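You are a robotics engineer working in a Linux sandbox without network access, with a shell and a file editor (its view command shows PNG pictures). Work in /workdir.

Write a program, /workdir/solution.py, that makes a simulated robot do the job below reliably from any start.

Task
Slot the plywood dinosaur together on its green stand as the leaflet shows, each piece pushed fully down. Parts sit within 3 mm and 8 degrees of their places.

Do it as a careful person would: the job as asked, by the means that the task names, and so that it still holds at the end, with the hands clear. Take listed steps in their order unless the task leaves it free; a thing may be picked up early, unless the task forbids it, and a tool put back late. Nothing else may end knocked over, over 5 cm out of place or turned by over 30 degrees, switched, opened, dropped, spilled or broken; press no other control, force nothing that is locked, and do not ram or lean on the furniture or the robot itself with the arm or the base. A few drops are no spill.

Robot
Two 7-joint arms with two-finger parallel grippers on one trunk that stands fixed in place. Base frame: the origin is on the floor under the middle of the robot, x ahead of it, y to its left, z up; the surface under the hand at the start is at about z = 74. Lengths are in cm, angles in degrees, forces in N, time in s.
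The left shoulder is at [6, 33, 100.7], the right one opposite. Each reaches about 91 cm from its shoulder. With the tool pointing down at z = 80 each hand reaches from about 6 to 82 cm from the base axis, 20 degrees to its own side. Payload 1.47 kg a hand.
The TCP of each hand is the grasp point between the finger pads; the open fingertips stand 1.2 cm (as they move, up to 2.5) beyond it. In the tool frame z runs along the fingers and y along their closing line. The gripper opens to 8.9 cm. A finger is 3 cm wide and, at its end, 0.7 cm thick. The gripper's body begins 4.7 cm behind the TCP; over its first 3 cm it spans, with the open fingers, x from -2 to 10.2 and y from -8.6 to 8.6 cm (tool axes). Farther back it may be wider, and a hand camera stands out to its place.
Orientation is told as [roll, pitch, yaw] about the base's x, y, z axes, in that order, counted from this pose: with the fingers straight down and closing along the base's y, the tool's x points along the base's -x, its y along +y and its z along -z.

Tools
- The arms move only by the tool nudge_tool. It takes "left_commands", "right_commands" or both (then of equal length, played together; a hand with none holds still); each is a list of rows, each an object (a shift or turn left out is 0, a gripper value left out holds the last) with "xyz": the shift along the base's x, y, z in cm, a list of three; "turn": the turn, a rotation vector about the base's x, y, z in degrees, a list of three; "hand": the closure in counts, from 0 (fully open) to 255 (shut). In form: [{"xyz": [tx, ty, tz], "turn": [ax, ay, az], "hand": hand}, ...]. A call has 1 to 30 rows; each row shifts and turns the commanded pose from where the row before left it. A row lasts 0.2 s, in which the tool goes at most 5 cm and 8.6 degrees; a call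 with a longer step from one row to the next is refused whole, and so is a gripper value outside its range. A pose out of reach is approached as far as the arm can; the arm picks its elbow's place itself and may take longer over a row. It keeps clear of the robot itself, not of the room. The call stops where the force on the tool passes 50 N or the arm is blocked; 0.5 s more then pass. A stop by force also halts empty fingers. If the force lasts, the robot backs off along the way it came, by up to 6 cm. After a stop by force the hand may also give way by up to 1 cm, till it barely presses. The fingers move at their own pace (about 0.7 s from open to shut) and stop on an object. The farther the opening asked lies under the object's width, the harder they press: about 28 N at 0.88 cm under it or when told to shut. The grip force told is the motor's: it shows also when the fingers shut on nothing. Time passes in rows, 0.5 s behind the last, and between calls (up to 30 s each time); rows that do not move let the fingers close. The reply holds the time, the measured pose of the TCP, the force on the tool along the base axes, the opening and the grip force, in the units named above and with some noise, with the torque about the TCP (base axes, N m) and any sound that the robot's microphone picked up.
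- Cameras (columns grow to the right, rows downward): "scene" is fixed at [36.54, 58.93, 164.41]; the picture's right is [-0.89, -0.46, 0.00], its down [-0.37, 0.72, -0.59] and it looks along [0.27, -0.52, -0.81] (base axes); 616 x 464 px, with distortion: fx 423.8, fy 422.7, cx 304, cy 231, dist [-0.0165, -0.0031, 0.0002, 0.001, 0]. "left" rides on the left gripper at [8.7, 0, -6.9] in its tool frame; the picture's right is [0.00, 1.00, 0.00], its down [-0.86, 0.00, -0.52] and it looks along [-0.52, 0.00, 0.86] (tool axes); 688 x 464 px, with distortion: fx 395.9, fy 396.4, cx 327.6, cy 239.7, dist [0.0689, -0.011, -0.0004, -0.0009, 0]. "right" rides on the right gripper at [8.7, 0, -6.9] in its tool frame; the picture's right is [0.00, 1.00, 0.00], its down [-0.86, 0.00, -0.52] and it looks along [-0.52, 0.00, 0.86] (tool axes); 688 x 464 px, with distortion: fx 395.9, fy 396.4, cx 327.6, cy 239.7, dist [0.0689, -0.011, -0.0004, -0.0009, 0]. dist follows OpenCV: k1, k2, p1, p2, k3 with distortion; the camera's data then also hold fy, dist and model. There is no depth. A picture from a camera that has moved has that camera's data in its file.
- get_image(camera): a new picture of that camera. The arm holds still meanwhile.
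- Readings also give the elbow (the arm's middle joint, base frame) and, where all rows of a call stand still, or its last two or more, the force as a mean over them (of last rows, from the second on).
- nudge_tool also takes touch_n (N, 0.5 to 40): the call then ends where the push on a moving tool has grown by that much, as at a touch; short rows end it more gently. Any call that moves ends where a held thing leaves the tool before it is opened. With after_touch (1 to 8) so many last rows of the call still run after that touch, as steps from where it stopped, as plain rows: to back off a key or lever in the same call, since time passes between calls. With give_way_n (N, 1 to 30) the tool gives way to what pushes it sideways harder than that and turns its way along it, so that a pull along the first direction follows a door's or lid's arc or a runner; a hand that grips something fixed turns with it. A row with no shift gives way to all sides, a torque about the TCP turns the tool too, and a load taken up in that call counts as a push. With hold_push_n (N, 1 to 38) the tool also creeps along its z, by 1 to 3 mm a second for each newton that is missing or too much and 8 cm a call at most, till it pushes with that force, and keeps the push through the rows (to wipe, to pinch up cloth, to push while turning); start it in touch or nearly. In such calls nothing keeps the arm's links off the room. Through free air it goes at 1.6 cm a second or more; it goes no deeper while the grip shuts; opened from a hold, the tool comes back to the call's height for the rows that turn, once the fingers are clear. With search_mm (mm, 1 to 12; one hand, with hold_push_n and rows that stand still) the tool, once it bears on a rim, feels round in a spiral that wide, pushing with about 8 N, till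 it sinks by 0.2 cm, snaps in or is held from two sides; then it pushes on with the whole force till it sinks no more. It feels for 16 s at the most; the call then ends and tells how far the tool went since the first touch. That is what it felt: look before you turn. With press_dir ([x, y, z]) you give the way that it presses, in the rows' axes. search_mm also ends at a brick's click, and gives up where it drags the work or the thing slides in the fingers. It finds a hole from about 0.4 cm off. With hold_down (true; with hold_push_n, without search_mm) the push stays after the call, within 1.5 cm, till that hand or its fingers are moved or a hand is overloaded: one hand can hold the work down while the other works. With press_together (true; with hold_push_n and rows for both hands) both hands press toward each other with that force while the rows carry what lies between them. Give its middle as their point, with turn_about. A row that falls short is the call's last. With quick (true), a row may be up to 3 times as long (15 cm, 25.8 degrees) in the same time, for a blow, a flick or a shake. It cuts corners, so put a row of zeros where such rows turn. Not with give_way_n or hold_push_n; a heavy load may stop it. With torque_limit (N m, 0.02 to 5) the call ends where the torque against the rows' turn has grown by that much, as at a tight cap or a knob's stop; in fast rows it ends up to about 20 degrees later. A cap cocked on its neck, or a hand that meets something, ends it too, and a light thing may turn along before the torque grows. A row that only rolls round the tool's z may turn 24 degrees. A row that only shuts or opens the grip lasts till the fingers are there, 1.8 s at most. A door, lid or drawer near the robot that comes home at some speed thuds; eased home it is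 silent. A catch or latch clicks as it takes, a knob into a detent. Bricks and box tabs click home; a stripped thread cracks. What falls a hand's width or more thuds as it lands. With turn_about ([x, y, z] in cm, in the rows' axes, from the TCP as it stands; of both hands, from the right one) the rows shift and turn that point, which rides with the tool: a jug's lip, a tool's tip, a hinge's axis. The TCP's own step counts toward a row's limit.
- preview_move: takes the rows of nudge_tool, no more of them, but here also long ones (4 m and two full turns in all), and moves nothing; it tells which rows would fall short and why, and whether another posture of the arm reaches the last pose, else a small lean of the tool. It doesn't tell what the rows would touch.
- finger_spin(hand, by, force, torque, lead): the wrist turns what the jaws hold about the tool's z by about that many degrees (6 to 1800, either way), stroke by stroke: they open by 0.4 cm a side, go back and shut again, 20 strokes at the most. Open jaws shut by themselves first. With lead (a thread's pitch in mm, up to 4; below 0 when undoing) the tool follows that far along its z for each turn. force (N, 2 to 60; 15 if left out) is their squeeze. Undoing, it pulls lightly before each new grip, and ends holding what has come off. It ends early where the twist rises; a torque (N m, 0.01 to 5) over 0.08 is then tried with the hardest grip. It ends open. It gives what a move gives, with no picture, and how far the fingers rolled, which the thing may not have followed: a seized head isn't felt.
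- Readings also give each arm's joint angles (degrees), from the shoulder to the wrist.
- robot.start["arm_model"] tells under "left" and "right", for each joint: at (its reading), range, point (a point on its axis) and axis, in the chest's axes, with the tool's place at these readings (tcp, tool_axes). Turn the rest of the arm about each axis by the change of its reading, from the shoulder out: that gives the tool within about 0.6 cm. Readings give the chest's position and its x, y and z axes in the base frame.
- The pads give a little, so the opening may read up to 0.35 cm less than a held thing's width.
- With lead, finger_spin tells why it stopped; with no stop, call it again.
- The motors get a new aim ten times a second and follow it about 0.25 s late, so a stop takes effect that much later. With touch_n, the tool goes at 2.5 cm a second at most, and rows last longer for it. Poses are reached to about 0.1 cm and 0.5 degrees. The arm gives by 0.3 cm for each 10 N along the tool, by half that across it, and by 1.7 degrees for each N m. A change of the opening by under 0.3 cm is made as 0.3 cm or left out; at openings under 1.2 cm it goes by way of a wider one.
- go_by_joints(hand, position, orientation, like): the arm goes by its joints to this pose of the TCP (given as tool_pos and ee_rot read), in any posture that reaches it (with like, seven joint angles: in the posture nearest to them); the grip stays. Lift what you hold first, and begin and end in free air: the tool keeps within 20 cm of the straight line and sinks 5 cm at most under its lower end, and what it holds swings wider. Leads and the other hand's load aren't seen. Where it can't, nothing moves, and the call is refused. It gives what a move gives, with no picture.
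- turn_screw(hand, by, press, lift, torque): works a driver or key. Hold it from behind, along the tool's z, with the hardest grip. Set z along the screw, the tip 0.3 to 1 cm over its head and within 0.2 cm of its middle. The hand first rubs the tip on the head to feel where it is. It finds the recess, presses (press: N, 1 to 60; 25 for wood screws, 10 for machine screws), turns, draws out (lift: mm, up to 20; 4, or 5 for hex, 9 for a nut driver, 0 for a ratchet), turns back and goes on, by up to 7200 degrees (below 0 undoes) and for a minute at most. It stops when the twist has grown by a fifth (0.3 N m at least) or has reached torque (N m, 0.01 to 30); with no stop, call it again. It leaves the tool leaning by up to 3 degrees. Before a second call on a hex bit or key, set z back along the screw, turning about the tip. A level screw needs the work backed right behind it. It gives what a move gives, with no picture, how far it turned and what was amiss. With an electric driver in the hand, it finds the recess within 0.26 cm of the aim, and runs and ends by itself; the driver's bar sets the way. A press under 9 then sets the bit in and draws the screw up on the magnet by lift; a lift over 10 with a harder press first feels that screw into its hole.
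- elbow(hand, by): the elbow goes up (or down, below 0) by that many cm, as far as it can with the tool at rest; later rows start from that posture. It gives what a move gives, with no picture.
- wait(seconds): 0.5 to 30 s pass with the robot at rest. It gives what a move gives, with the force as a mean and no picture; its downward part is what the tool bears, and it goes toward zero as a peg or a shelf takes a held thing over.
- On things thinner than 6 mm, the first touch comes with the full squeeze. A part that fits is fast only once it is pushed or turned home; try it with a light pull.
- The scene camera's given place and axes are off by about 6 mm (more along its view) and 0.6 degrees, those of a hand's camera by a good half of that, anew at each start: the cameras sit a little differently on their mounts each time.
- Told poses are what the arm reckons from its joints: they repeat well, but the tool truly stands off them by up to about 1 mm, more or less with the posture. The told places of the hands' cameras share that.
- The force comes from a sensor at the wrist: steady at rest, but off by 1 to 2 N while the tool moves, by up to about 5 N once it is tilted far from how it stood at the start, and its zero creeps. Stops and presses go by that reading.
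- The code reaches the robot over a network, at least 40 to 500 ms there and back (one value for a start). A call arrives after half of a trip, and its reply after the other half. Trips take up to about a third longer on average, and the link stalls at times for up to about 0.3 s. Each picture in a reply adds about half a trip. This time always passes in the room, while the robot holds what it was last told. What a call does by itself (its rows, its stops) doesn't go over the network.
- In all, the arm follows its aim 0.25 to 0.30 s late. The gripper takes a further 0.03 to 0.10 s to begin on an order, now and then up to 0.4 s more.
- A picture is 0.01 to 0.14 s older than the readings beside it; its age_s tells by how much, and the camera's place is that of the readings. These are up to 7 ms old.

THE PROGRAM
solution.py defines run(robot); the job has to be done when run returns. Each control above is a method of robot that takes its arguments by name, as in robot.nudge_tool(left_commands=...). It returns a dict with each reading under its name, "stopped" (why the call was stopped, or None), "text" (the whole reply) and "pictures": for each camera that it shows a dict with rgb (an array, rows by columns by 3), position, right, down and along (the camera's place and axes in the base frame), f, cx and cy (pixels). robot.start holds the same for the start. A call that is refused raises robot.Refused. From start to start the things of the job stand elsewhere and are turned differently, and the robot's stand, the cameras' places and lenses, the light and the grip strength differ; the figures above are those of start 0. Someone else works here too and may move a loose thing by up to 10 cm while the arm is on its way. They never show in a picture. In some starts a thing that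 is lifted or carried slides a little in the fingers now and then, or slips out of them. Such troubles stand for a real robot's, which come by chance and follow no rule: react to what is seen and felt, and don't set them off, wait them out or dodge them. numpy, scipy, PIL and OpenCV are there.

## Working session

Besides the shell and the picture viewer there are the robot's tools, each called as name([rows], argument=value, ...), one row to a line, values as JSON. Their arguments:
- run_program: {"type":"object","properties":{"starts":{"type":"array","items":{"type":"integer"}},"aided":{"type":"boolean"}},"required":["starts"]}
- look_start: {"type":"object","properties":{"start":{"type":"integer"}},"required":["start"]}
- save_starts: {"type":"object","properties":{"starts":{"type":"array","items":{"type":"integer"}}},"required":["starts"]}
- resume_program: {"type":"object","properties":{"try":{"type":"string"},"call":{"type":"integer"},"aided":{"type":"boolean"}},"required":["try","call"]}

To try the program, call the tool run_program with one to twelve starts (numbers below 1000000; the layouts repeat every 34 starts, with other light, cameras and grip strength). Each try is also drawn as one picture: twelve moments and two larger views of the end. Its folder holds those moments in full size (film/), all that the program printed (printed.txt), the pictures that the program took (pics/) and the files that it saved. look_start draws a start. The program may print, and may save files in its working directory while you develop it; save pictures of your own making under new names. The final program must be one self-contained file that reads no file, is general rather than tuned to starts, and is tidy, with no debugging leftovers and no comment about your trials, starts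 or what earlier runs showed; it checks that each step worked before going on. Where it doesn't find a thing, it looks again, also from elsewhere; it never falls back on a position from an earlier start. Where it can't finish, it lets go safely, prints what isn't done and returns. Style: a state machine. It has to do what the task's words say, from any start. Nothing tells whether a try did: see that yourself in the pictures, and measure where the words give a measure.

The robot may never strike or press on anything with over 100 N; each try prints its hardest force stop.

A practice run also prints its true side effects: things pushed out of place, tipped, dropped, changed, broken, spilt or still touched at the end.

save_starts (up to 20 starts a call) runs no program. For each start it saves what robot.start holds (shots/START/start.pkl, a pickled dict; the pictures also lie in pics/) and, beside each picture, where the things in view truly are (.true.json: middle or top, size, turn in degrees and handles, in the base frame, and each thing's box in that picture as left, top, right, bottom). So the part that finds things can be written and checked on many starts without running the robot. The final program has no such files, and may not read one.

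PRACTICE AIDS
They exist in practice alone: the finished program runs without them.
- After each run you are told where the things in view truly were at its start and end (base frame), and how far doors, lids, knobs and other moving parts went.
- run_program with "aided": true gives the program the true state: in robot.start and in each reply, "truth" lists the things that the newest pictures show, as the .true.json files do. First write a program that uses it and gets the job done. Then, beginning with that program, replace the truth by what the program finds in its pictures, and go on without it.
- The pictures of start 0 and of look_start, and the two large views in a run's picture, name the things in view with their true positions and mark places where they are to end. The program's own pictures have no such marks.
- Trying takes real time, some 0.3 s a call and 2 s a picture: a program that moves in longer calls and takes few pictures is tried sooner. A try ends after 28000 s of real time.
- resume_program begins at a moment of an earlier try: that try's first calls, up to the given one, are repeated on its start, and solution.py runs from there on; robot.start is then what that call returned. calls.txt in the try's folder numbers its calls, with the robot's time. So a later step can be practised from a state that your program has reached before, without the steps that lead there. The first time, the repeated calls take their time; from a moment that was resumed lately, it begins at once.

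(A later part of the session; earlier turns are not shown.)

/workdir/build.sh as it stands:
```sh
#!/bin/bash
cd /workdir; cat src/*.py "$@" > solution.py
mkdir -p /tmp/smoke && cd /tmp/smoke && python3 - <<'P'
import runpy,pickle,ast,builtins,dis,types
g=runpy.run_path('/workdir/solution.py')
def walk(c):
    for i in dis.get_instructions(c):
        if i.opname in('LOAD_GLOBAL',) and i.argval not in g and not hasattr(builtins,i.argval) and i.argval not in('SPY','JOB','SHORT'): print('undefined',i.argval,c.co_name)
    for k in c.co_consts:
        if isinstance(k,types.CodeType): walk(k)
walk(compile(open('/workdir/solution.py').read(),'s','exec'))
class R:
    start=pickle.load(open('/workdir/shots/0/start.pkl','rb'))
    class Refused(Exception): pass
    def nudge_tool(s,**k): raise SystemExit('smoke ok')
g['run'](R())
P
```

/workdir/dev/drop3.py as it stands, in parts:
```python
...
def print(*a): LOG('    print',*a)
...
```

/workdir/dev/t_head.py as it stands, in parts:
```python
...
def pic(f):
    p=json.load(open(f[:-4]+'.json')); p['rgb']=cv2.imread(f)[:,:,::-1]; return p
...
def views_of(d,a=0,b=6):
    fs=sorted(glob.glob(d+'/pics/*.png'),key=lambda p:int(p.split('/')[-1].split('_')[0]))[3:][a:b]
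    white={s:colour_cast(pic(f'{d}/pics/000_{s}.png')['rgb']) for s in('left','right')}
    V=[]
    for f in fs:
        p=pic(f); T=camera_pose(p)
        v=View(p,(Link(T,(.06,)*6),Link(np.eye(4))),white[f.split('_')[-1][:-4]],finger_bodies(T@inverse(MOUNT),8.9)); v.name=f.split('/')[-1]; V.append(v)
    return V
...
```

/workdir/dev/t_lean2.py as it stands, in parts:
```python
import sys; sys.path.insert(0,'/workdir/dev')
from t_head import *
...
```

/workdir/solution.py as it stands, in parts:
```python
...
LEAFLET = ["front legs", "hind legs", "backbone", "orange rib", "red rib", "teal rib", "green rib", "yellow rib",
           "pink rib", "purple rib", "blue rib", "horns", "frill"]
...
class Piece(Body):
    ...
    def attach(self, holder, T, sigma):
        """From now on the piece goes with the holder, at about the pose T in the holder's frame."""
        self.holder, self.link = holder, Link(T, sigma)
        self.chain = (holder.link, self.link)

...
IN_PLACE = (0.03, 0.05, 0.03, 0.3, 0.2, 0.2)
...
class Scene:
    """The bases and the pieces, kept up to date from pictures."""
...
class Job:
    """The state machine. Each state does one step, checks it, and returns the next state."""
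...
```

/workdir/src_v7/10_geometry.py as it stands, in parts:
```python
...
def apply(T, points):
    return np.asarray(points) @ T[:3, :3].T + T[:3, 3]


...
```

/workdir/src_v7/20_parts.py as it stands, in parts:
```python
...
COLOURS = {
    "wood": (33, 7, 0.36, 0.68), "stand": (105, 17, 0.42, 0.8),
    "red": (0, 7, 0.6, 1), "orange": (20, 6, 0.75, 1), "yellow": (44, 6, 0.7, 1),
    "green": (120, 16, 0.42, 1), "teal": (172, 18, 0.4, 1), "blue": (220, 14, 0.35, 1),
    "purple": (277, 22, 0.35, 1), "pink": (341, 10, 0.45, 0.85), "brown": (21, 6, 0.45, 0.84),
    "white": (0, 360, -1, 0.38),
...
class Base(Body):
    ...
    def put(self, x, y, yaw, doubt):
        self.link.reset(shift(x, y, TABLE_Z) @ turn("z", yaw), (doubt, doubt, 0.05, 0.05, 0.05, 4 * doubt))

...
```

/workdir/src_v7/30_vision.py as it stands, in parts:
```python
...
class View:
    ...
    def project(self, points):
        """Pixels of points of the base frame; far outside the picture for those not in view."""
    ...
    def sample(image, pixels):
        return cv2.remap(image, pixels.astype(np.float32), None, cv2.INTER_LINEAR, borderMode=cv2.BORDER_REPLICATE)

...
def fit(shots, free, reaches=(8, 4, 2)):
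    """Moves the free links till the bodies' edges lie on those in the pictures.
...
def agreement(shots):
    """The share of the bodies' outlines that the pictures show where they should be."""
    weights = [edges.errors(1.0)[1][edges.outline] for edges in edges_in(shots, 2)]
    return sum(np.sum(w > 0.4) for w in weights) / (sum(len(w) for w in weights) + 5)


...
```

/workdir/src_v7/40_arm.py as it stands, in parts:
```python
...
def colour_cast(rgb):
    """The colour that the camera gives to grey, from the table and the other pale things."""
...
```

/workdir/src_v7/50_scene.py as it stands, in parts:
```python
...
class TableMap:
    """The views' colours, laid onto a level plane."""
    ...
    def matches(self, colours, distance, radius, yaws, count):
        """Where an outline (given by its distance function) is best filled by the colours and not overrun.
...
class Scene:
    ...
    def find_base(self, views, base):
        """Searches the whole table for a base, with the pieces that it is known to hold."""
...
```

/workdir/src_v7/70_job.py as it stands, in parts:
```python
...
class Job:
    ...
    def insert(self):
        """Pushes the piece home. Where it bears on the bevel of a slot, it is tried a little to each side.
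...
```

```bash
cd /workdir && cat > dev/resume_lean.py <<'P'


class _R:
    def __init__(s,r):
        s.r=r; s.start=dict(r.start); s.start['pictures']={c:r.get_image(camera=c)['pictures'][c] for c in('left','right')}
    def __getattr__(s,n): return getattr(s.r,n)
_lean=Scene.lean
def lean(s,v,p):
    r=_lean(s,v,p); print('lean',p.name,r.round(2)); return r
Scene.lean=lean
_fs=Scene.find_stored
def fs(s,v,p):
    if LEAFLET.index(p.name)<7: return p.attach(s.stand,p.goal,IN_PLACE)
    _fs(s,v,p)
Scene.find_stored=fs
def run(robot):
    j=Job(_R(robot)); S=j.scene
    for p in S.pieces[:7]: p.attach(S.stand,p.goal,IN_PLACE)
    j.run()
P
cat src/*.py dev/resume_lean.py > solution.py
```

```text
(no output)
```

resume_program(try="037_start459", call=259)

```text
start 459: the program ran to its end; ended at 794 s after 220 calls; force stops 0; side effects: none; picture: runs/040_start459/film.png
truly, at the start (base frame, cm): dinosaur stand middle [59.6, 30.0, 75.3], turned -99.0 degrees; dinosaur backbone middle [38.0, 30.1, 78.8], turned -98.0 degrees; front legs piece middle [55.1, 62.6, 82.1], turned -117.0 degrees; hind legs piece middle [63.5, 1.8, 82.2], turned -96.0 degrees; dinosaur rib middle [52.0, 56.3, 79.6], turned -117.0 degrees; dinosaur rib middle [56.7, 65.7, 80.3], turned -117.0 degrees; dinosaur rib middle [62.8, -5.2, 80.7], turned -96.0 degrees; dinosaur rib middle [64.2, 8.8, 80.5], turned -96.0 degrees; dinosaur rib middle [53.5, 59.4, 80.0], turned -117.0 degrees; dinosaur rib middle [62.5, -8.6, 79.1], turned -96.0 degrees; dinosaur rib middle [59.8, 72.0, 78.6], turned -117.0 degrees; dinosaur rib middle [63.8, 5.3, 78.1], turned -96.0 degrees; neck frill middle [63.1, -1.7, 79.0], turned -96.0 degrees; horns piece middle [58.2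, 68.9, 78.8], turned -117.0 degrees; grooved batten middle [38.0, 29.9, 75.1], turned -98.0 degrees; slotted parts block middle [63.3, 0.1, 75.1], turned -96.0 degrees
truly, at the end (base frame, cm): dinosaur stand middle [59.6, 30.0, 75.3], turned -99.0 degrees; dinosaur backbone middle [59.7, 30.2, 87.2], turned -99.0 degrees; front legs piece middle [60.7, 36.5, 82.1], turned -99.0 degrees; hind legs piece middle [58.5, 22.7, 82.2], turned -99.0 degrees; dinosaur rib middle [61.1, 39.3, 86.9], turned -99.0 degrees; dinosaur rib middle [60.2, 33.8, 87.7], turned -99.0 degrees; dinosaur rib middle [59.8, 31.0, 87.8], turned -99.0 degrees; dinosaur rib middle [59.4, 28.3, 87.8], turned -98.0 degrees; dinosaur rib middle [58.9, 25.5, 88.1], turned -99.0 degrees; dinosaur rib middle [58.0, 20.0, 87.1], turned -99.0 degrees; dinosaur rib middle [57.6, 17.2, 86.1], turned -99.0 degrees; dinosaur rib middle [57.1, 14.4, 85.2], turned -99.0 degrees; neck frill middle [61.6, 42.1, 88.6], turned -99.0 degrees; horns piece middle [62.0, 44.8, 88.0], turned -99.0 degrees; slotted parts block middle [55.9, 64.1, 75.1], turned -117.0 degrees; dinosaur leaflet middle [81.4, 34.3, 87.3], turned -90.0 degrees
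lean yellow rib [0.07 0.66 0.  ]
lean pink rib [-0. -0. -0.]
lean purple rib [-0. -0. -0.]
lean blue rib [0. 0. 0.]
lean horns [-0. -0. -0.]
lean frill [0. 0. 0.]
All pieces are mounted.
```

```bash
cd /workdir && export OMP_NUM_THREADS=1 OPENBLAS_NUM_THREADS=1 && ./build.sh; md5sum solution.py keep/solution_v7.py; tail -3 solution.py
```

```text
94ba089dce42886e60bdb028137e1155  solution.py
94ba089dce42886e60bdb028137e1155  keep/solution_v7.py

def run(robot):
    Job(robot).run()smoke ok
```

run_program(starts=[470,471,472,473,474,475,476,477,478,479,492,498])

```text
start 470: the program ran to its end; ended at 699 s after 442 calls; force stops 0; side effects: none; picture: runs/041_start470/film.png
truly, at the start (base frame, cm): dinosaur stand middle [55.8, 26.0, 75.3], turned -81.0 degrees; dinosaur backbone middle [37.3, 36.2, 78.8], turned -89.0 degrees; front legs piece middle [53.2, 56.3, 82.1], turned -119.0 degrees; hind legs piece middle [54.2, -4.0, 82.2], turned -84.0 degrees; dinosaur rib middle [49.8, 50.2, 79.6], turned -119.0 degrees; dinosaur rib middle [54.9, 59.4, 80.3], turned -119.0 degrees; dinosaur rib middle [54.9, -11.0, 80.7], turned -84.0 degrees; dinosaur rib middle [53.4, 2.9, 80.5], turned -84.0 degrees; dinosaur rib middle [51.5, 53.3, 80.0], turned -119.0 degrees; dinosaur rib middle [55.3, -14.5, 79.1], turned -84.0 degrees; dinosaur rib middle [58.2, 65.5, 78.6], turned -119.0 degrees; dinosaur rib middle [53.8, -0.5, 78.1], turned -84.0 degrees; neck frill middle [54.5, -7.5, 79.0], turned -84.0 degrees; horns piece middle [56.5, 62.5, 78.8], turned -119.0 degrees; slotted parts block middle [54.4, -5.8, 75.1], turned -84.0 degrees; grooved batten middle [37.3, 36.1, 75.1], turned -89.0 degrees
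truly, at the end (base frame, cm): dinosaur stand middle [55.8, 26.0, 75.3], turned -81.0 degrees; dinosaur backbone middle [55.8, 26.1, 87.2], turned -82.0 degrees; front legs piece middle [54.9, 32.5, 82.1], turned -81.0 degrees; hind legs piece middle [56.9, 18.6, 82.2], turned -81.0 degrees; dinosaur rib middle [54.5, 35.3, 86.9], turned -81.0 degrees; dinosaur rib middle [55.3, 29.7, 87.7], turned -82.0 degrees; dinosaur rib middle [55.7, 27.0, 87.8], turned -82.0 degrees; dinosaur rib middle [56.1, 24.2, 87.8], turned -82.0 degrees; dinosaur rib middle [56.5, 21.4, 88.1], turned -82.0 degrees; dinosaur rib middle [57.3, 15.9, 87.1], turned -82.0 degrees; dinosaur rib middle [57.7, 13.1, 86.1], turned -82.0 degrees; dinosaur rib middle [58.2, 10.3, 85.2], turned -82.0 degrees; neck frill middle [54.0, 38.0, 88.6], turned -81.0 degrees; horns piece middle [53.6, 40.8, 88.0], turned -82.0 degrees; slotted parts block middle [54.0, 57.8, 75.1], turned -119.0 degrees; grooved batten middle [37.2, 36.1, 75.1], turned -89.0 degrees
Setback: the block was not found.
Setback: the block was not found.
All pieces are mounted.

start 471: the program ran to its end; ended at 961 s after 628 calls; force stops 0; side effects: none; picture: runs/041_start471/film.png
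truly, at the start (base frame, cm): dinosaur stand middle [65.8, 30.2, 75.3], turned -98.0 degrees; dinosaur backbone middle [44.8, 26.8, 78.8], turned -93.0 degrees; front legs piece middle [64.8, 63.6, 82.1], turned -99.0 degrees; hind legs piece middle [65.6, 0.8, 82.2], turned -78.0 degrees; dinosaur rib middle [63.6, 56.7, 79.6], turned -99.0 degrees; dinosaur rib middle [65.3, 67.0, 80.3], turned -99.0 degrees; dinosaur rib middle [67.0, -6.0, 80.7], turned -78.0 degrees; dinosaur rib middle [64.2, 7.7, 80.5], turned -78.0 degrees; dinosaur rib middle [64.2, 60.1, 80.0], turned -99.0 degrees; dinosaur rib middle [67.7, -9.4, 79.1], turned -78.0 degrees; dinosaur rib middle [66.5, 73.9, 78.6], turned -99.0 degrees; dinosaur rib middle [64.9, 4.3, 78.1], turned -78.0 degrees; neck frill middle [66.3, -2.6, 79.0], turned -78.0 degrees; horns piece middle [65.8, 70.5, 78.8], turned -99.0 degrees; grooved batten middle [44.8, 26.6, 75.1], turned -93.0 degrees
truly, at the end (base frame, cm): dinosaur stand middle [65.8, 30.2, 75.3], turned -98.0 degrees; dinosaur backbone middle [65.9, 30.3, 87.2], turned -98.0 degrees; front legs piece middle [66.7, 36.7, 82.1], turned -98.0 degrees; hind legs piece middle [64.9, 22.8, 82.2], turned -98.0 degrees; dinosaur rib middle [67.1, 39.5, 86.9], turned -98.0 degrees; dinosaur rib middle [66.4, 33.9, 87.7], turned -98.0 degrees; dinosaur rib middle [66.0, 31.2, 87.8], turned -98.0 degrees; dinosaur rib middle [65.6, 28.4, 87.8], turned -98.0 degrees; dinosaur rib middle [65.3, 25.6, 88.1], turned -97.0 degrees; dinosaur rib middle [64.5, 20.1, 87.1], turned -97.0 degrees; dinosaur rib middle [64.1, 17.3, 86.1], turned -98.0 degrees; dinosaur rib middle [63.8, 14.5, 85.2], turned -98.0 degrees; neck frill middle [67.4, 42.3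, 88.6], turned -98.0 degrees; horns piece middle [67.8, 45.0, 88.0], turned -98.0 degrees; slotted parts block middle [65.0, 65.3, 75.1], turned -99.0 degrees
Setback: the piece slipped out of the left hand.
Setback: the piece slipped out of the left hand.
All pieces are mounted.

start 472: the program ran to its end; ended at 643 s after 408 calls; force stops 0; side effects: none; picture: runs/041_start472/film.png
truly, at the start (base frame, cm): dinosaur stand middle [64.3, 20.5, 75.3], turned -85.0 degrees; dinosaur backbone middle [42.9, 17.9, 78.8], turned -90.0 degrees; front legs piece middle [56.2, 53.2, 82.1], turned -71.0 degrees; hind legs piece middle [56.6, -11.3, 82.2], turned -97.0 degrees; dinosaur rib middle [58.5, 46.5, 79.6], turned -71.0 degrees; dinosaur rib middle [55.0, 56.5, 80.3], turned -71.0 degrees; dinosaur rib middle [55.8, -18.3, 80.7], turned -97.0 degrees; dinosaur rib middle [57.4, -4.4, 80.5], turned -97.0 degrees; dinosaur rib middle [57.3, 49.8, 80.0], turned -71.0 degrees; dinosaur rib middle [55.4, -21.8, 79.1], turned -97.0 degrees; dinosaur rib middle [57.0, -7.9, 78.1], turned -97.0 degrees; neck frill middle [56.2, -14.8, 79.0], turned -97.0 degrees; grooved batten middle [42.9, 17.7, 75.1], turned -90.0 degrees; slotted parts block middle [56.4, -13.1, 75.1], turned -97.0 degrees
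truly, at the end (base frame, cm): dinosaur stand middle [64.3, 20.5, 75.3], turned -85.0 degrees; dinosaur backbone middle [64.3, 20.7, 87.2], turned -85.0 degrees; front legs piece middle [63.7, 27.1, 82.1], turned -85.0 degrees; hind legs piece middle [64.9, 13.2, 82.2], turned -85.0 degrees; dinosaur rib middle [63.4, 29.9, 86.9], turned -85.0 degrees; dinosaur rib middle [63.9, 24.3, 87.7], turned -85.0 degrees; dinosaur rib middle [64.2, 21.5, 87.8], turned -85.0 degrees; dinosaur rib middle [64.5, 18.7, 87.8], turned -85.0 degrees; dinosaur rib middle [64.7, 15.9, 88.1], turned -85.0 degrees; dinosaur rib middle [65.2, 10.4, 87.1], turned -85.0 degrees; dinosaur rib middle [65.4, 7.6, 86.1], turned -85.0 degrees; dinosaur rib middle [65.7, 4.8, 85.2], turned -85.0 degrees; neck frill middle [63.2, 32.7, 88.6], turned -85.0 degrees; horns piece middle [62.9, 35.5, 88.0], turned -85.0 degrees; slotted parts block middle [55.6, 54.8, 75.1], turned -71.0 degrees
All pieces are mounted.

start 473: the program ran to its end; ended at 756 s after 448 calls; force stops 0; side effects: none; picture: runs/041_start473/film.png
truly, at the start (base frame, cm): dinosaur stand middle [72.4, 31.5, 75.3], turned -87.0 degrees; dinosaur backbone middle [51.1, 22.8, 78.8], turned -88.0 degrees; front legs piece middle [66.0, 61.3, 82.1], turned -85.0 degrees; hind legs piece middle [68.8, -1.3, 82.2], turned -82.0 degrees; dinosaur rib middle [66.6, 54.4, 79.6], turned -85.0 degrees; dinosaur rib middle [65.7, 64.8, 80.3], turned -85.0 degrees; dinosaur rib middle [69.8, -8.2, 80.7], turned -82.0 degrees; dinosaur rib middle [67.9, 5.6, 80.5], turned -82.0 degrees; dinosaur rib middle [66.3, 57.8, 80.0], turned -85.0 degrees; dinosaur rib middle [70.2, -11.7, 79.1], turned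 -82.0 degrees; dinosaur rib middle [65.1, 71.8, 78.6], turned -85.0 degrees; dinosaur rib middle [68.4, 2.2, 78.1], turned -82.0 degrees; neck frill middle [69.3, -4.8, 79.0], turned -82.0 degrees; horns piece middle [65.3, 68.3, 78.8], turned -85.0 degrees; grooved batten middle [51.1, 22.7, 75.1], turned -88.0 degrees; slotted parts block middle [65.9, 63.1, 75.1], turned -85.0 degrees
truly, at the end (base frame, cm): dinosaur stand middle [72.4, 31.5, 75.3], turned -87.0 degrees; dinosaur backbone middle [72.4, 31.6, 87.2], turned -88.0 degrees; front legs piece middle [72.1, 38.0, 82.1], turned -87.0 degrees; hind legs piece middle [72.7, 24.0, 82.2], turned -87.0 degrees; dinosaur rib middle [72.0, 40.9, 86.9], turned -88.0 degrees; dinosaur rib middle [72.2, 35.3, 87.7], turned -87.0 degrees; dinosaur rib middle [72.3, 32.5, 87.8], turned -88.0 degrees; dinosaur rib middle [72.4, 29.7, 87.8], turned -88.0 degrees; dinosaur rib middle [72.6, 26.9, 88.1], turned -88.0 degrees; dinosaur rib middle [72.8, 21.3, 87.1], turned 92.0 degrees; dinosaur rib middle [72.9, 18.5, 86.1], turned -88.0 degrees; dinosaur rib middle [73.0, 15.7, 85.2], turned -88.0 degrees; neck frill middle [71.9, 43.7, 88.6], turned -87.0 degrees; horns piece middle [71.8, 46.5, 88.0], turned -88.0 degrees; slotted parts block middle [65.9, 63.1, 75.1], turned -85.0 degrees
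All pieces are mounted.

start 474: the program ran to its end; ended at 1669 s after 1080 calls; force stops 0; side effects: none; picture: runs/041_start474/film.png
truly, at the start (base frame, cm): dinosaur stand middle [70.7, 19.6, 75.3], turned -104.0 degrees; dinosaur backbone middle [47.7, 17.1, 78.8], turned -100.0 degrees; front legs piece middle [69.7, 50.6, 82.1], turned -111.0 degrees; hind legs piece middle [72.5, -11.8, 82.2], turned -76.0 degrees; dinosaur rib middle [67.2, 44.1, 79.6], turned -111.0 degrees; dinosaur rib middle [70.9, 53.9, 80.3], turned -111.0 degrees; dinosaur rib middle [74.3, -18.6, 80.7], turned -76.0 degrees; dinosaur rib middle [70.8, -5.0, 80.5], turned -76.0 degrees; dinosaur rib middle [68.4, 47.4, 80.0], turned -111.0 degrees; dinosaur rib middle [75.1, -22.0, 79.1], turned -76.0 degrees; dinosaur rib middle [73.4, 60.5, 78.6], turned -111.0 degrees; dinosaur rib middle [71.7, -8.4, 78.1], turned -76.0 degrees; neck frill middle [73.4, -15.2, 79.0], turned -76.0 degrees; horns piece middle [72.1, 57.2, 78.8], turned -111.0 degrees; grooved batten middle [47.7, 17.0, 75.1], turned -100.0 degrees; slotted parts block middle [73.0, -13.5, 75.1], turned -76.0 degrees
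truly, at the end (base frame, cm): dinosaur stand middle [70.8, 19.6, 75.3], turned -104.0 degrees; dinosaur backbone middle [70.8, 19.8, 87.2], turned -104.0 degrees; front legs piece middle [72.4, 26.0, 82.1], turned -104.0 degrees; hind legs piece middle [68.9, 12.5, 82.2], turned -104.0 degrees; dinosaur rib middle [73.1, 28.8, 86.9], turned -105.0 degrees; dinosaur rib middle [71.7, 23.3, 87.7], turned -105.0 degrees; dinosaur rib middle [71.0, 20.6, 87.8], turned 75.0 degrees; dinosaur rib middle [70.3, 17.9, 87.8], turned -105.0 degrees; dinosaur rib middle [69.6, 15.2, 88.1], turned -105.0 degrees; dinosaur rib middle [68.2, 9.8, 87.1], turned 75.0 degrees; dinosaur rib middle [67.5, 7.1, 86.1], turned 76.0 degrees; dinosaur rib middle [66.8, 4.3, 85.2], turned -104.0 degrees; neck frill middle [73.8, 31.5, 88.6], turned 76.0 degrees; horns piece middle [74.5, 34.2, 88.0], turned -104.0 degrees; slotted parts block middle [70.3, 52.3, 75.1], turned -111.0 degrees
Setback: the stand is no longer where it was.
Setback: the green rib did not go in.
Setback: the block is no longer where it was.
Setback: the block is no longer where it was.
Setback: the fingers missed the purple rib.
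Setback: the piece slipped out of the left hand.
All pieces are mounted.

start 475: the program did not end by itself; ended at 177 s after 100 calls; force stops 0; side effects: none; picture: runs/041_start475/film.png
truly, at the start (base frame, cm): dinosaur stand middle [66.1, 10.1, 75.3], turned -87.0 degrees; dinosaur backbone middle [47.0, 5.9, 78.8], turned -84.0 degrees; front legs piece middle [68.9, 40.3, 82.1], turned -84.0 degrees; hind legs piece middle [68.4, -19.4, 82.2], turned -90.0 degrees; dinosaur rib middle [69.5, 33.4, 79.6], turned -84.0 degrees; dinosaur rib middle [68.5, 43.8, 80.3], turned -84.0 degrees; dinosaur rib middle [68.4, -26.4, 80.7], turned -90.0 degrees; dinosaur rib middle [68.5, -12.4, 80.5], turned -90.0 degrees; dinosaur rib middle [69.2, 36.9, 80.0], turned -84.0 degrees; dinosaur rib middle [68.4, -29.9, 79.1], turned -90.0 degrees; dinosaur rib middle [67.8, 50.8, 78.6], turned -84.0 degrees; dinosaur rib middle [68.4, -15.9, 78.1], turned -90.0 degrees; neck frill middle [68.4, -22.9, 79.0], turned -90.0 degrees; horns piece middle [68.1, 47.3, 78.8], turned -84.0 degrees; grooved batten middle [47.0, 5.7, 75.1], turned -84.0 degrees; slotted parts block middle [68.4, -21.2, 75.1], turned -90.0 degrees
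truly, at the end (base frame, cm): dinosaur stand middle [66.1, 10.1, 75.3], turned -87.0 degrees; dinosaur backbone middle [47.0, 5.9, 78.8], turned -84.0 degrees; front legs piece middle [68.7, 41.7, 82.5], turned -78.0 degrees; hind legs piece middle [68.4, -19.4, 82.2], turned -90.0 degrees; dinosaur rib middle [69.5, 33.4, 79.6], turned -84.0 degrees; dinosaur rib middle [68.5, 44.1, 80.3], turned -84.0 degrees; dinosaur rib middle [68.4, -26.4, 80.7], turned -90.0 degrees; dinosaur rib middle [68.5, -12.4, 80.5], turned -90.0 degrees; dinosaur rib middle [69.2, 36.8, 80.0], turned -84.0 degrees; dinosaur rib middle [68.4, -29.9, 79.1], turned -90.0 degrees; dinosaur rib middle [67.8, 50.8, 78.6], turned -84.0 degrees; dinosaur rib middle [68.4, -15.9, 78.1], turned -90.0 degrees; neck frill middle [68.4, -22.9, 79.0], turned -90.0 degrees; horns piece middle [68.1, 47.3, 78.8], turned -84.0 degrees; slotted parts block middle [68.4, -21.2, 75.1], turned -90.0 degrees; grooved batten middle [47.0, 5.7, 75.1], turned -84.0 degrees
Setback: the piece slipped out of the left hand.

start 476: the program ran to its end; ended at 809 s after 425 calls; force stops 0; side effects: none; picture: runs/041_start476/film.png
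truly, at the start (base frame, cm): dinosaur stand middle [60.6, 9.5, 75.3], turned -74.0 degrees; dinosaur backbone middle [40.7, 18.1, 78.8], turned -85.0 degrees; front legs piece middle [63.0, 38.9, 82.1], turned -103.0 degrees; hind legs piece middle [63.4, -22.6, 82.2], turned -70.0 degrees; dinosaur rib middle [61.4, 32.1, 79.6], turned -103.0 degrees; dinosaur rib middle [63.8, 42.3, 80.3], turned -103.0 degrees; dinosaur rib middle [65.8, -29.2, 80.7], turned -70.0 degrees; dinosaur rib middle [61.0, -16.0, 80.5], turned -70.0 degrees; dinosaur rib middle [62.2, 35.5, 80.0], turned -103.0 degrees; dinosaur rib middle [67.0, -32.5, 79.1], turned -70.0 degrees; dinosaur rib middle [65.4, 49.1, 78.6], turned -103.0 degrees; dinosaur rib middle [62.2, -19.3, 78.1], turned -70.0 degrees; neck frill middle [64.6, -25.9, 79.0], turned -70.0 degrees; horns piece middle [64.5, 45.7, 78.8], turned -103.0 degrees; grooved batten middle [40.7, 18.0, 75.1], turned -85.0 degrees; slotted parts block middle [64.0, -24.3, 75.1], turned -70.0 degrees
truly, at the end (base frame, cm): dinosaur stand middle [60.6, 9.5, 75.3], turned -74.0 degrees; dinosaur backbone middle [60.5, 9.7, 87.2], turned -74.0 degrees; front legs piece middle [58.8, 15.9, 82.1], turned -74.0 degrees; hind legs piece middle [62.6, 2.4, 82.2], turned -74.0 degrees; dinosaur rib middle [58.0, 18.6, 86.9], turned -74.0 degrees; dinosaur rib middle [59.6, 13.2, 87.7], turned -74.0 degrees; dinosaur rib middle [60.3, 10.5, 87.8], turned -74.0 degrees; dinosaur rib middle [61.1, 7.8, 87.8], turned -74.0 degrees; dinosaur rib middle [61.8, 5.1, 88.1], turned -74.0 degrees; dinosaur rib middle [63.3, -0.3, 87.1], turned -74.0 degrees; dinosaur rib middle [64.1, -3.0, 86.1], turned -74.0 degrees; dinosaur rib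 middle [64.9, -5.7, 85.2], turned -74.0 degrees; neck frill middle [57.3, 21.3, 88.6], turned -74.0 degrees; horns piece middle [56.5, 24.0, 88.0], turned -74.0 degrees; slotted parts block middle [63.4, 40.6, 75.1], turned -103.0 degrees
All pieces are mounted.

start 477: the program ran to its end; ended at 665 s after 415 calls; force stops 0; side effects: none; picture: runs/041_start477/film.png
truly, at the start (base frame, cm): dinosaur stand middle [64.2, 30.4, 75.3], turned -100.0 degrees; dinosaur backbone middle [45.6, 43.0, 78.8], turned -83.0 degrees; front legs piece middle [66.5, 61.9, 82.1], turned -74.0 degrees; hind legs piece middle [67.1, -1.6, 82.2], turned -100.0 degrees; dinosaur rib middle [68.4, 55.2, 79.6], turned -74.0 degrees; dinosaur rib middle [65.5, 65.3, 80.3], turned -74.0 degrees; dinosaur rib middle [65.8, -8.5, 80.7], turned -100.0 degrees; dinosaur rib middle [68.3, 5.3, 80.5], turned -100.0 degrees; dinosaur rib middle [67.4, 58.6, 80.0], turned -74.0 degrees; dinosaur rib middle [65.2, -11.9, 79.1], turned -100.0 degrees; dinosaur rib middle [63.6, 72.0, 78.6], turned -74.0 degrees; dinosaur rib middle [67.7, 1.9, 78.1], turned -100.0 degrees; neck frill middle [66.5, -5.0, 79.0], turned -100.0 degrees; horns piece middle [64.5, 68.6, 78.8], turned -74.0 degrees; slotted parts block middle [66.8, -3.3, 75.1], turned -100.0 degrees; grooved batten middle [45.6, 42.9, 75.1], turned -83.0 degrees
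truly, at the end (base frame, cm): dinosaur stand middle [64.2, 30.4, 75.3], turned -100.0 degrees; dinosaur backbone middle [64.3, 30.5, 87.2], turned -100.0 degrees; front legs piece middle [65.3, 36.9, 82.1], turned -100.0 degrees; hind legs piece middle [63.0, 23.1, 82.2], turned -100.0 degrees; dinosaur rib middle [65.9, 39.6, 86.9], turned -100.0 degrees; dinosaur rib middle [64.9, 34.1, 87.7], turned -100.0 degrees; dinosaur rib middle [64.4, 31.4, 87.8], turned -100.0 degrees; dinosaur rib middle [63.9, 28.6, 87.8], turned -100.0 degrees; dinosaur rib middle [63.4, 25.8, 88.1], turned -100.0 degrees; dinosaur rib middle [62.5, 20.3, 87.1], turned -100.0 degrees; dinosaur rib middle [62.0, 17.6, 86.1], turned -100.0 degrees; dinosaur rib middle [61.5, 14.8, 85.2], turned -100.0 degrees; neck frill middle [66.3, 42.4, 88.6], turned -100.0 degrees; horns piece middle [66.8, 45.1, 88.0], turned -100.0 degrees; grooved batten middle [45.6, 42.9, 75.1], turned -83.0 degrees; slotted parts block middle [66.0, 63.6, 75.1], turned -74.0 degrees
All pieces are mounted.

start 478: the program ran to its end; ended at 804 s after 515 calls; force stops 0; side effects: none; picture: runs/041_start478/film.png
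truly, at the start (base frame, cm): dinosaur stand middle [57.1, 14.5, 75.3], turned -75.0 degrees; dinosaur backbone middle [35.2, 11.8, 78.8], turned -90.0 degrees; front legs piece middle [59.1, 47.5, 82.1], turned -67.0 degrees; hind legs piece middle [60.8, -15.9, 82.2], turned -89.0 degrees; dinosaur rib middle [61.8, 41.1, 79.6], turned -67.0 degrees; dinosaur rib middle [57.7, 50.8, 80.3], turned -67.0 degrees; dinosaur rib middle [60.9, -22.9, 80.7], turned -89.0 degrees; dinosaur rib middle [60.6, -8.9, 80.5], turned -89.0 degrees; dinosaur rib middle [60.5, 44.3, 80.0], turned -67.0 degrees; dinosaur rib middle [61.0, -26.4, 79.1], turned -89.0 degrees; dinosaur rib middle [55.0, 57.2, 78.6], turned -67.0 degrees; dinosaur rib middle [60.7, -12.4, 78.1], turned -89.0 degrees; neck frill middle [60.9, -19.4, 79.0], turned -89.0 degrees; horns piece middle [56.3, 54.0, 78.8], turned -67.0 degrees; grooved batten middle [35.2, 11.6, 75.1], turned -90.0 degrees; slotted parts block middle [60.8, -17.6, 75.1], turned -89.0 degrees
truly, at the end (base frame, cm): dinosaur stand middle [57.1, 14.5, 75.3], turned -75.0 degrees; dinosaur backbone middle [57.0, 14.7, 87.2], turned -76.0 degrees; front legs piece middle [55.4, 20.9, 82.1], turned -76.0 degrees; hind legs piece middle [58.9, 7.3, 82.2], turned -75.0 degrees; dinosaur rib middle [54.7, 23.6, 86.9], turned -75.0 degrees; dinosaur rib middle [56.1, 18.2, 87.7], turned -76.0 degrees; dinosaur rib middle [56.8, 15.5, 87.8], turned -76.0 degrees; dinosaur rib middle [57.5, 12.8, 87.8], turned -75.0 degrees; dinosaur rib middle [58.2, 10.0, 88.1], turned -76.0 degrees; dinosaur rib middle [59.6, 4.6, 87.1], turned -76.0 degrees; dinosaur rib middle [60.3, 1.9, 86.1], turned -76.0 degrees; dinosaur rib middle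 [61.0, -0.8, 85.2], turned -76.0 degrees; neck frill middle [54.1, 26.3, 88.6], turned -76.0 degrees; horns piece middle [53.3, 29.0, 88.0], turned -76.0 degrees; slotted parts block middle [58.4, 49.2, 75.1], turned -67.0 degrees
Setback: the piece slipped out of the right hand.
All pieces are mounted.

start 479: the program ran to its end; ended at 694 s after 424 calls; force stops 0; side effects: none; picture: runs/041_start479/film.png
truly, at the start (base frame, cm): dinosaur stand middle [72.8, 30.7, 75.3], turned -107.0 degrees; dinosaur backbone middle [52.0, 21.7, 78.8], turned -80.0 degrees; front legs piece middle [70.6, 60.4, 82.1], turned -82.0 degrees; hind legs piece middle [69.7, 1.2, 82.2], turned -94.0 degrees; dinosaur rib middle [71.6, 53.5, 79.6], turned -82.0 degrees; dinosaur rib middle [70.1, 63.9, 80.3], turned -82.0 degrees; dinosaur rib middle [69.2, -5.8, 80.7], turned -94.0 degrees; dinosaur rib middle [70.1, 8.2, 80.5], turned -94.0 degrees; dinosaur rib middle [71.1, 57.0, 80.0], turned -82.0 degrees; dinosaur rib middle [69.0, -9.3, 79.1], turned -94.0 degrees; dinosaur rib middle [69.1, 70.8, 78.6], turned -82.0 degrees; dinosaur rib middle [69.9, 4.7, 78.1], turned -94.0 degrees; neck frill middle [69.4, -2.3, 79.0], turned -94.0 degrees; horns piece middle [69.5, 67.3, 78.8], turned -82.0 degrees; grooved batten middle [52.0, 21.6, 75.1], turned -80.0 degrees
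truly, at the end (base frame, cm): dinosaur stand middle [72.8, 30.7, 75.3], turned -107.0 degrees; dinosaur backbone middle [72.9, 30.8, 87.2], turned -107.0 degrees; front legs piece middle [74.7, 37.0, 82.1], turned -107.0 degrees; hind legs piece middle [70.6, 23.6, 82.2], turned -107.0 degrees; dinosaur rib middle [75.5, 39.7, 86.9], turned -107.0 degrees; dinosaur rib middle [73.9, 34.3, 87.7], turned -107.0 degrees; dinosaur rib middle [73.1, 31.6, 87.8], turned -107.0 degrees; dinosaur rib middle [72.3, 28.9, 87.8], turned -107.0 degrees; dinosaur rib middle [71.5, 26.3, 88.1], turned -107.0 degrees; dinosaur rib middle [69.9, 20.9, 87.1], turned -107.0 degrees; dinosaur rib middle [69.1, 18.2, 86.1], turned -107.0 degrees; dinosaur rib middle [68.3, 15.5, 85.2], turned -107.0 degrees; neck frill middle [76.3, 42.4, 88.6], turned -107.0 degrees; horns piece middle [77.2, 45.0, 88.0], turned -107.0 degrees; slotted parts block middle [70.4, 62.2, 75.1], turned -82.0 degrees
All pieces are mounted.

start 492: the program ran to its end; ended at 638 s after 412 calls; force stops 0; side effects: none; picture: runs/041_start492/film.png
truly, at the start (base frame, cm): dinosaur stand middle [57.2, 30.8, 75.3], turned -85.0 degrees; dinosaur backbone middle [42.5, 40.6, 78.8], turned -86.0 degrees; front legs piece middle [68.3, 60.1, 82.1], turned -74.0 degrees; hind legs piece middle [68.3, 0.9, 82.2], turned -98.0 degrees; dinosaur rib middle [70.2, 53.4, 79.6], turned -74.0 degrees; dinosaur rib middle [67.3, 63.5, 80.3], turned -74.0 degrees; dinosaur rib middle [67.3, -6.0, 80.7], turned -98.0 degrees; dinosaur rib middle [69.3, 7.9, 80.5], turned -98.0 degrees; dinosaur rib middle [69.2, 56.8, 80.0], turned -74.0 degrees; dinosaur rib middle [66.8, -9.5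, 79.1], turned -98.0 degrees; dinosaur rib middle [65.4, 70.2, 78.6], turned -74.0 degrees; dinosaur rib middle [68.8, 4.4, 78.1], turned -98.0 degrees; neck frill middle [67.8, -2.5, 79.0], turned -98.0 degrees; horns piece middle [66.3, 66.8, 78.8], turned -74.0 degrees; slotted parts block middle [68.1, -0.8, 75.1], turned -98.0 degrees; grooved batten middle [42.5, 40.5, 75.1], turned -86.0 degrees
truly, at the end (base frame, cm): dinosaur stand middle [57.2, 30.8, 75.3], turned -85.0 degrees; dinosaur backbone middle [57.2, 30.9, 87.2], turned -86.0 degrees; front legs piece middle [56.7, 37.4, 82.1], turned -85.0 degrees; hind legs piece middle [57.8, 23.4, 82.2], turned -85.0 degrees; dinosaur rib middle [56.5, 40.2, 86.9], turned -86.0 degrees; dinosaur rib middle [56.9, 34.6, 87.7], turned -86.0 degrees; dinosaur rib middle [57.2, 31.8, 87.8], turned -86.0 degrees; dinosaur rib middle [57.3, 29.0, 87.8], turned -86.0 degrees; dinosaur rib middle [57.6, 26.2, 88.1], turned -86.0 degrees; dinosaur rib middle [58.0, 20.6, 87.1], turned -86.0 degrees; dinosaur rib middle [58.2, 17.8, 86.1], turned -86.0 degrees; dinosaur rib middle [58.4, 15.0, 85.2], turned -86.0 degrees; neck frill middle [56.3, 43.0, 88.6], turned -86.0 degrees; horns piece middle [56.1, 45.7, 88.0], turned -86.0 degrees; slotted parts block middle [67.8, 61.8, 75.1], turned -74.0 degrees; grooved batten middle [42.4, 40.5, 75.1], turned -86.0 degrees
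All pieces are mounted.

start 498: the program ran to its end; ended at 882 s after 550 calls; force stops 0; side effects: none; picture: runs/041_start498/film.png
truly, at the start (base frame, cm): dinosaur stand middle [70.1, 15.5, 75.3], turned 132.0 degrees; dinosaur backbone middle [46.1, 7.6, 78.8], turned -92.0 degrees; front legs piece middle [63.1, 44.9, 82.1], turned -104.0 degrees; hind legs piece middle [71.9, -13.8, 82.2], turned -99.0 degrees; dinosaur rib middle [61.4, 38.1, 79.6], turned -104.0 degrees; dinosaur rib middle [64.0, 48.3, 80.3], turned -104.0 degrees; dinosaur rib middle [70.8, -20.7, 80.7], turned -99.0 degrees; dinosaur rib middle [73.0, -6.9, 80.5], turned -99.0 degrees; dinosaur rib middle [62.3, 41.5, 80.0], turned -104.0 degrees; dinosaur rib middle [70.3, -24.2, 79.1], turned -99.0 degrees; dinosaur rib middle [65.7, 55.1, 78.6], turned -104.0 degrees; dinosaur rib middle [72.4, -10.4, 78.1], turned -99.0 degrees; neck frill middle [71.3, -17.3, 79.0], turned -99.0 degrees; horns piece middle [64.8, 51.7, 78.8], turned -104.0 degrees; grooved batten middle [46.1, 7.5, 75.1], turned -92.0 degrees; slotted parts block middle [71.6, -15.5, 75.1], turned -99.0 degrees
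truly, at the end (base frame, cm): dinosaur stand middle [70.1, 15.5, 75.3], turned 132.0 degrees; dinosaur backbone middle [70.3, 15.5, 87.2], turned 132.0 degrees; front legs piece middle [74.6, 10.7, 82.1], turned -48.0 degrees; hind legs piece middle [65.2, 21.0, 82.2], turned -48.0 degrees; dinosaur rib middle [76.5, 8.6, 86.9], turned 132.0 degrees; dinosaur rib middle [72.7, 12.7, 87.7], turned -48.0 degrees; dinosaur rib middle [70.8, 14.8, 87.8], turned -47.0 degrees; dinosaur rib middle [68.9, 16.9, 87.8], turned -48.0 degrees; dinosaur rib middle [67.1, 19.0, 88.1], turned -48.0 degrees; dinosaur rib middle [63.3, 23.1, 87.1], turned 132.0 degrees; dinosaur rib middle [61.4, 25.2, 86.1], turned -48.0 degrees; dinosaur rib middle [59.5, 27.3, 85.2], turned 132.0 degrees; neck frill middle [78.4, 6.5, 88.6], turned -48.0 degrees; horns piece middle [80.3, 4.5, 88.0], turned 132.0 degrees; slotted parts block middle [63.6, 46.5, 75.1], turned -104.0 degrees
All pieces are mounted.
```

```bash
cd /workdir && ls runs/041_start474/pics/*.png | sed 's/.*\///;s/.png//;s/_left/l/;s/_right/r/' | sort -n | tr '\n' ' '; python3 - <<'P'
import cv2,numpy as np,glob
fs=sorted(glob.glob('runs/041_start470/pics/*.png'),key=lambda p:int(p.split('/')[-1].split('_')[0]))[3:9]
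ims=[cv2.resize(cv2.imread(f),(413,278),interpolation=cv2.INTER_AREA) for f in fs]
cv2.imwrite('view/f470.png',np.vstack([np.hstack(ims[i:i+3]) for i in range(0,6,3)]))
P
```

```text
000_scene 000l 000r 007r 010r 013l 016l 018l 020l 023l 025l 028l 030l 033l 035l 038l 040l 043l 045l 047l 050l 054r 056r 059r 061r 067l 077l 083l 084r 090l 091r 099r 110r 115r 116l 123r 124l 131l 140l 146l 147r 154l 155r 161l 173l 177l 178r 185l 186r 192l 202l 206l 207r 215l 216r 223l 235l 239l 240r 259l 260r 267l 268r 273l 282l 286l 287r 306l 307r 311l 313l 314r 315l 316l 317r 322r 324r 326r 328r 331r 333r 336r 340r 343r 345r 348r 353r 357r 360r 363r 367r 373l 377l 378r 386l 387r 395l 397l 398r 403r 405r 407r 409r 412r 414r 417r 421r 425r 428r 431r 443r 446r 449r 453r 458l 459l 462l 463r 468r 470r 472r 474r 476r 479r 483r 487r 491r 493r 496r 500r 503r 506r 510r 516l 517l 519l 520r 525r 527r 529r 531r 533r 535r 539r 543r 546r 548r 551r 555r 559r 562r 565r 570r 575l 580l 581r 591l 592r 600l 611l 615l 616r 626l 627r 634r 642r 648r 649l 656r 657l 665l 679l 684l 685r 690l 691r 697r 706r 711r 712l 718r 719l 725l 742r 744r 748l 750l 752l 754l 757l 760l 763l 767l 771l 774l 778l 781l 783l 785l 787l 789l 793r 796r 799r 803r 810l 822r 824r 828l 830l 832l 834l 836l 838l 841l 845l 849l 853l 856l 860l 863l 865l 867l 869l 873r 876r 879r 883r 889l 892l 895l 899l 908l 917l 919l 920r 927r 928l 931r 932l 940r 945r 946l 952r 953l 959l 967l 973l 974r 981l 982r 988r 996r 1002r 1003l 1008r 1009l 1016l 1025l 1030l 1031r 1038l 1039r 1045l 1055l 1059l 1060r 1067l 1068r 1075r 1083r 1089r 1090l 1095r 1096l 1103l 1115l 1120l 1121r 1127l 1129r 1134l 1136l 1138l 1140l 
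```

View /workdir/view/f470.png

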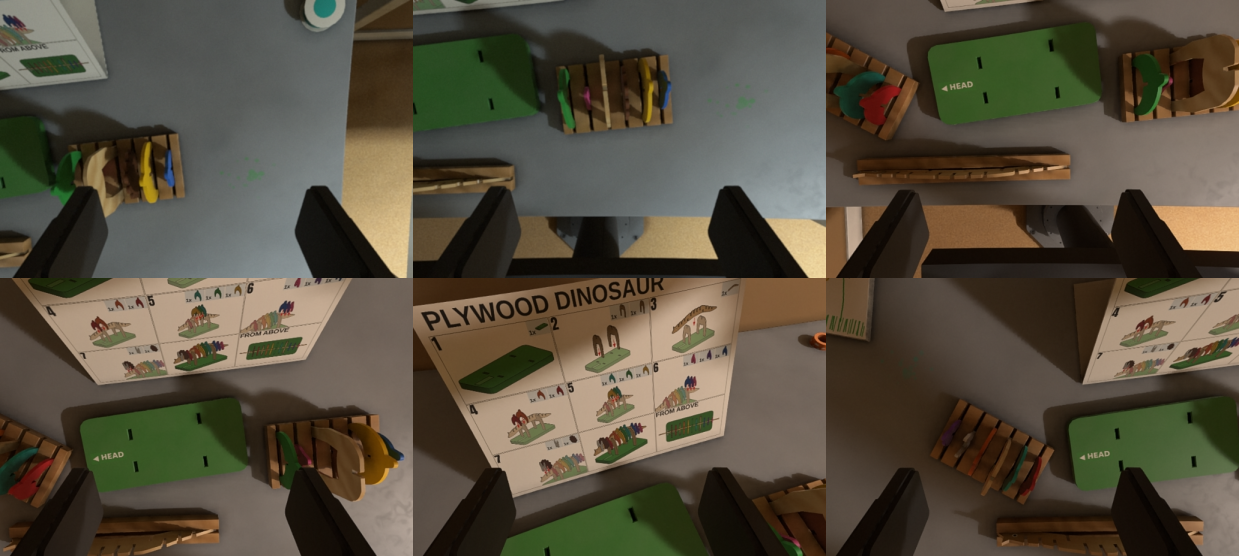

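```bash
cd /workdir && export OMP_NUM_THREADS=1 OPENBLAS_NUM_THREADS=1; cat > /tmp/b470.py <<'P'
import sys; sys.path.insert(0,'/workdir/dev')
from t_head import *
d='runs/041_start470'
print({s:colour_cast(pic(f'{d}/pics/000_{s}.png')['rgb']).round(2) for s in('left','right')})
for a in(0,6,12):
    V=views_of(d,a,a+6); S=Scene()
    print([ (S.find_base(V,b),np.round(b.place).tolist()) for b in S.bases[2:]])
    B=S.bases[3]; l,w,h=B.size
    c=list(TableMap(V,76.2).matches(set(COLOURS)-{"white","stand","green"},lambda p:(np.abs(p[...,:2])-(l/2,w/2)).max(-1),math.hypot(l,w)/2+3,np.arange(0,180,3),12))
    print('  near',[(i,np.round(x).tolist()) for i,x in enumerate(c) if math.dist(x[:2],(54,57.8))<6])
    B.put(54,57.8,-119,1); fit([(V[5],[B],[])],[B.link],(10,6,3,2)); print('  from truth',np.round(B.place,1),round(agreement([(V[5],[B],[])]),2))
    v=V[5]; hsv=cv2.cvtColor(v.rgb,cv2.COLOR_RGB2HSV)
    print('  hsv block',v.sample(hsv,v.project(apply(B.link.T,[[(3.5,5.5,2.2),(-7,-5.5,2.2),(0,10,0),(0,-10,0)]]))).round(2).tolist())
P
python3 /tmp/b470.py 2>&1 | sed 's/0000[0-9]*//g;s/9999[0-9]*//g'; python3 - <<'P'
import cv2,numpy as np
ims=[]
for n in '286_left 287_right 307_right 377_left 378_right 458_left 516_left 725_left 810_left'.split():
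    im=cv2.resize(cv2.imread(f'runs/041_start474/pics/{n}.png'),(516,348),interpolation=cv2.INTER_AREA); cv2.putText(im,n,(5,20),0,.7,(255,255,255),2); ims.append(im)
cv2.imwrite('view/f474.png',np.vstack([np.hstack(ims[i:i+3]) for i in range(0,9,3)]))
P
```

```text
{'left': array([1.11, 0.99, 0.89]), 'right': array([0.98, 1.02, 1.  ])}
[(np.True_, [55.0, -6.0, 96.0]), (False, [0.0, 0.0, 0.0])]
  near [(3, [53.0, 54.0, 102.0])]
  from truth [  53.8   58.2 -118.7] 0.73
  hsv block [[[31.01, 0.6, 76.62999725341797], [28.98, 0.76, 66.54], [24.87, 0.03, 75.44000244140625], [33.13, 0.37, 53.22]]]
[(np.True_, [55.0, -6.0, -84.0]), (False, [0.0, 0.0, 0.0])]
  near [(3, [53.0, 54.0, 102.0])]
  from truth [  53.6   58.2 -118.8] 0.67
  hsv block [[[30.30, 0.6, 68.18], [28.92, 0.79, 62.43], [13.38, 0.03, 70.56], [32.9900016784668, 0.38, 49.7]]]
[(np.True_, [55.0, -6.0, -84.0]), (np.True_, [54.0, 58.0, 61.0])]
  near [(2, [54.0, 58.0, 63.0])]
  from truth [  53.9   58.2 -118.8] 0.67
  hsv block [[[31.30, 0.62, 76.08000183105469], [28.90, 0.76, 64.7300033569336], [21.11, 0.03, 75.58000183105469], [33.470001220703125, 0.37, 52.86]]]
```

View /workdir/view/f474.png

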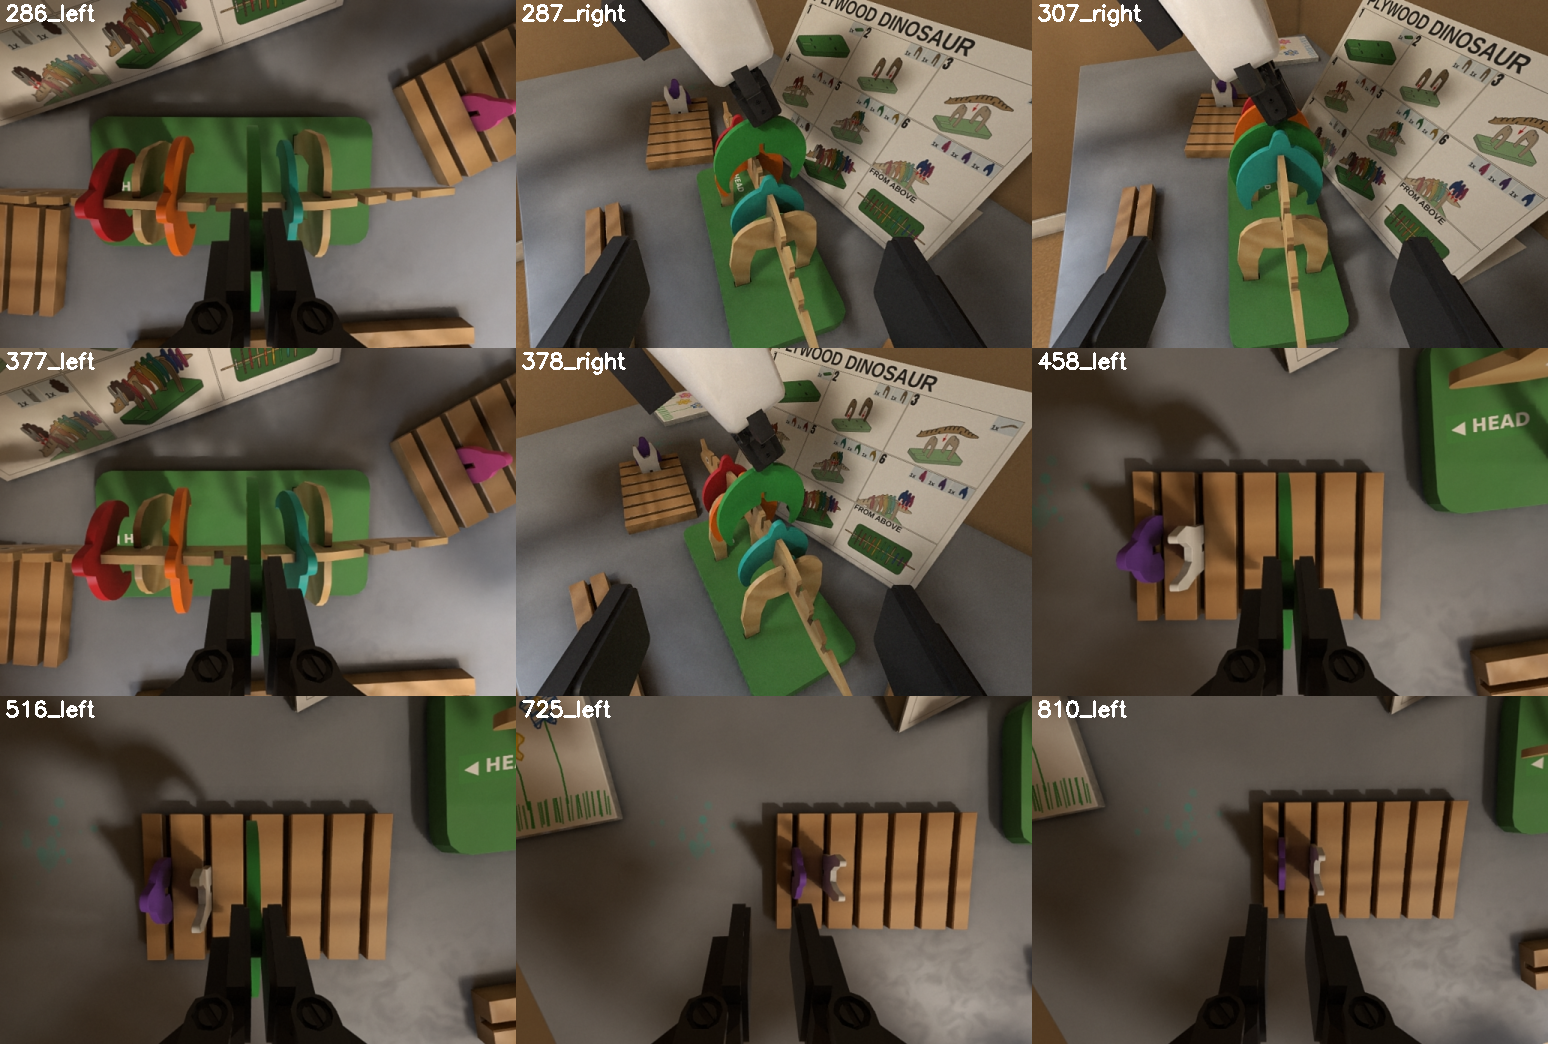

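```bash
cd /workdir && export OMP_NUM_THREADS=1 OPENBLAS_NUM_THREADS=1; ./build.sh dev/hook.py
```

```text
smoke ok
```

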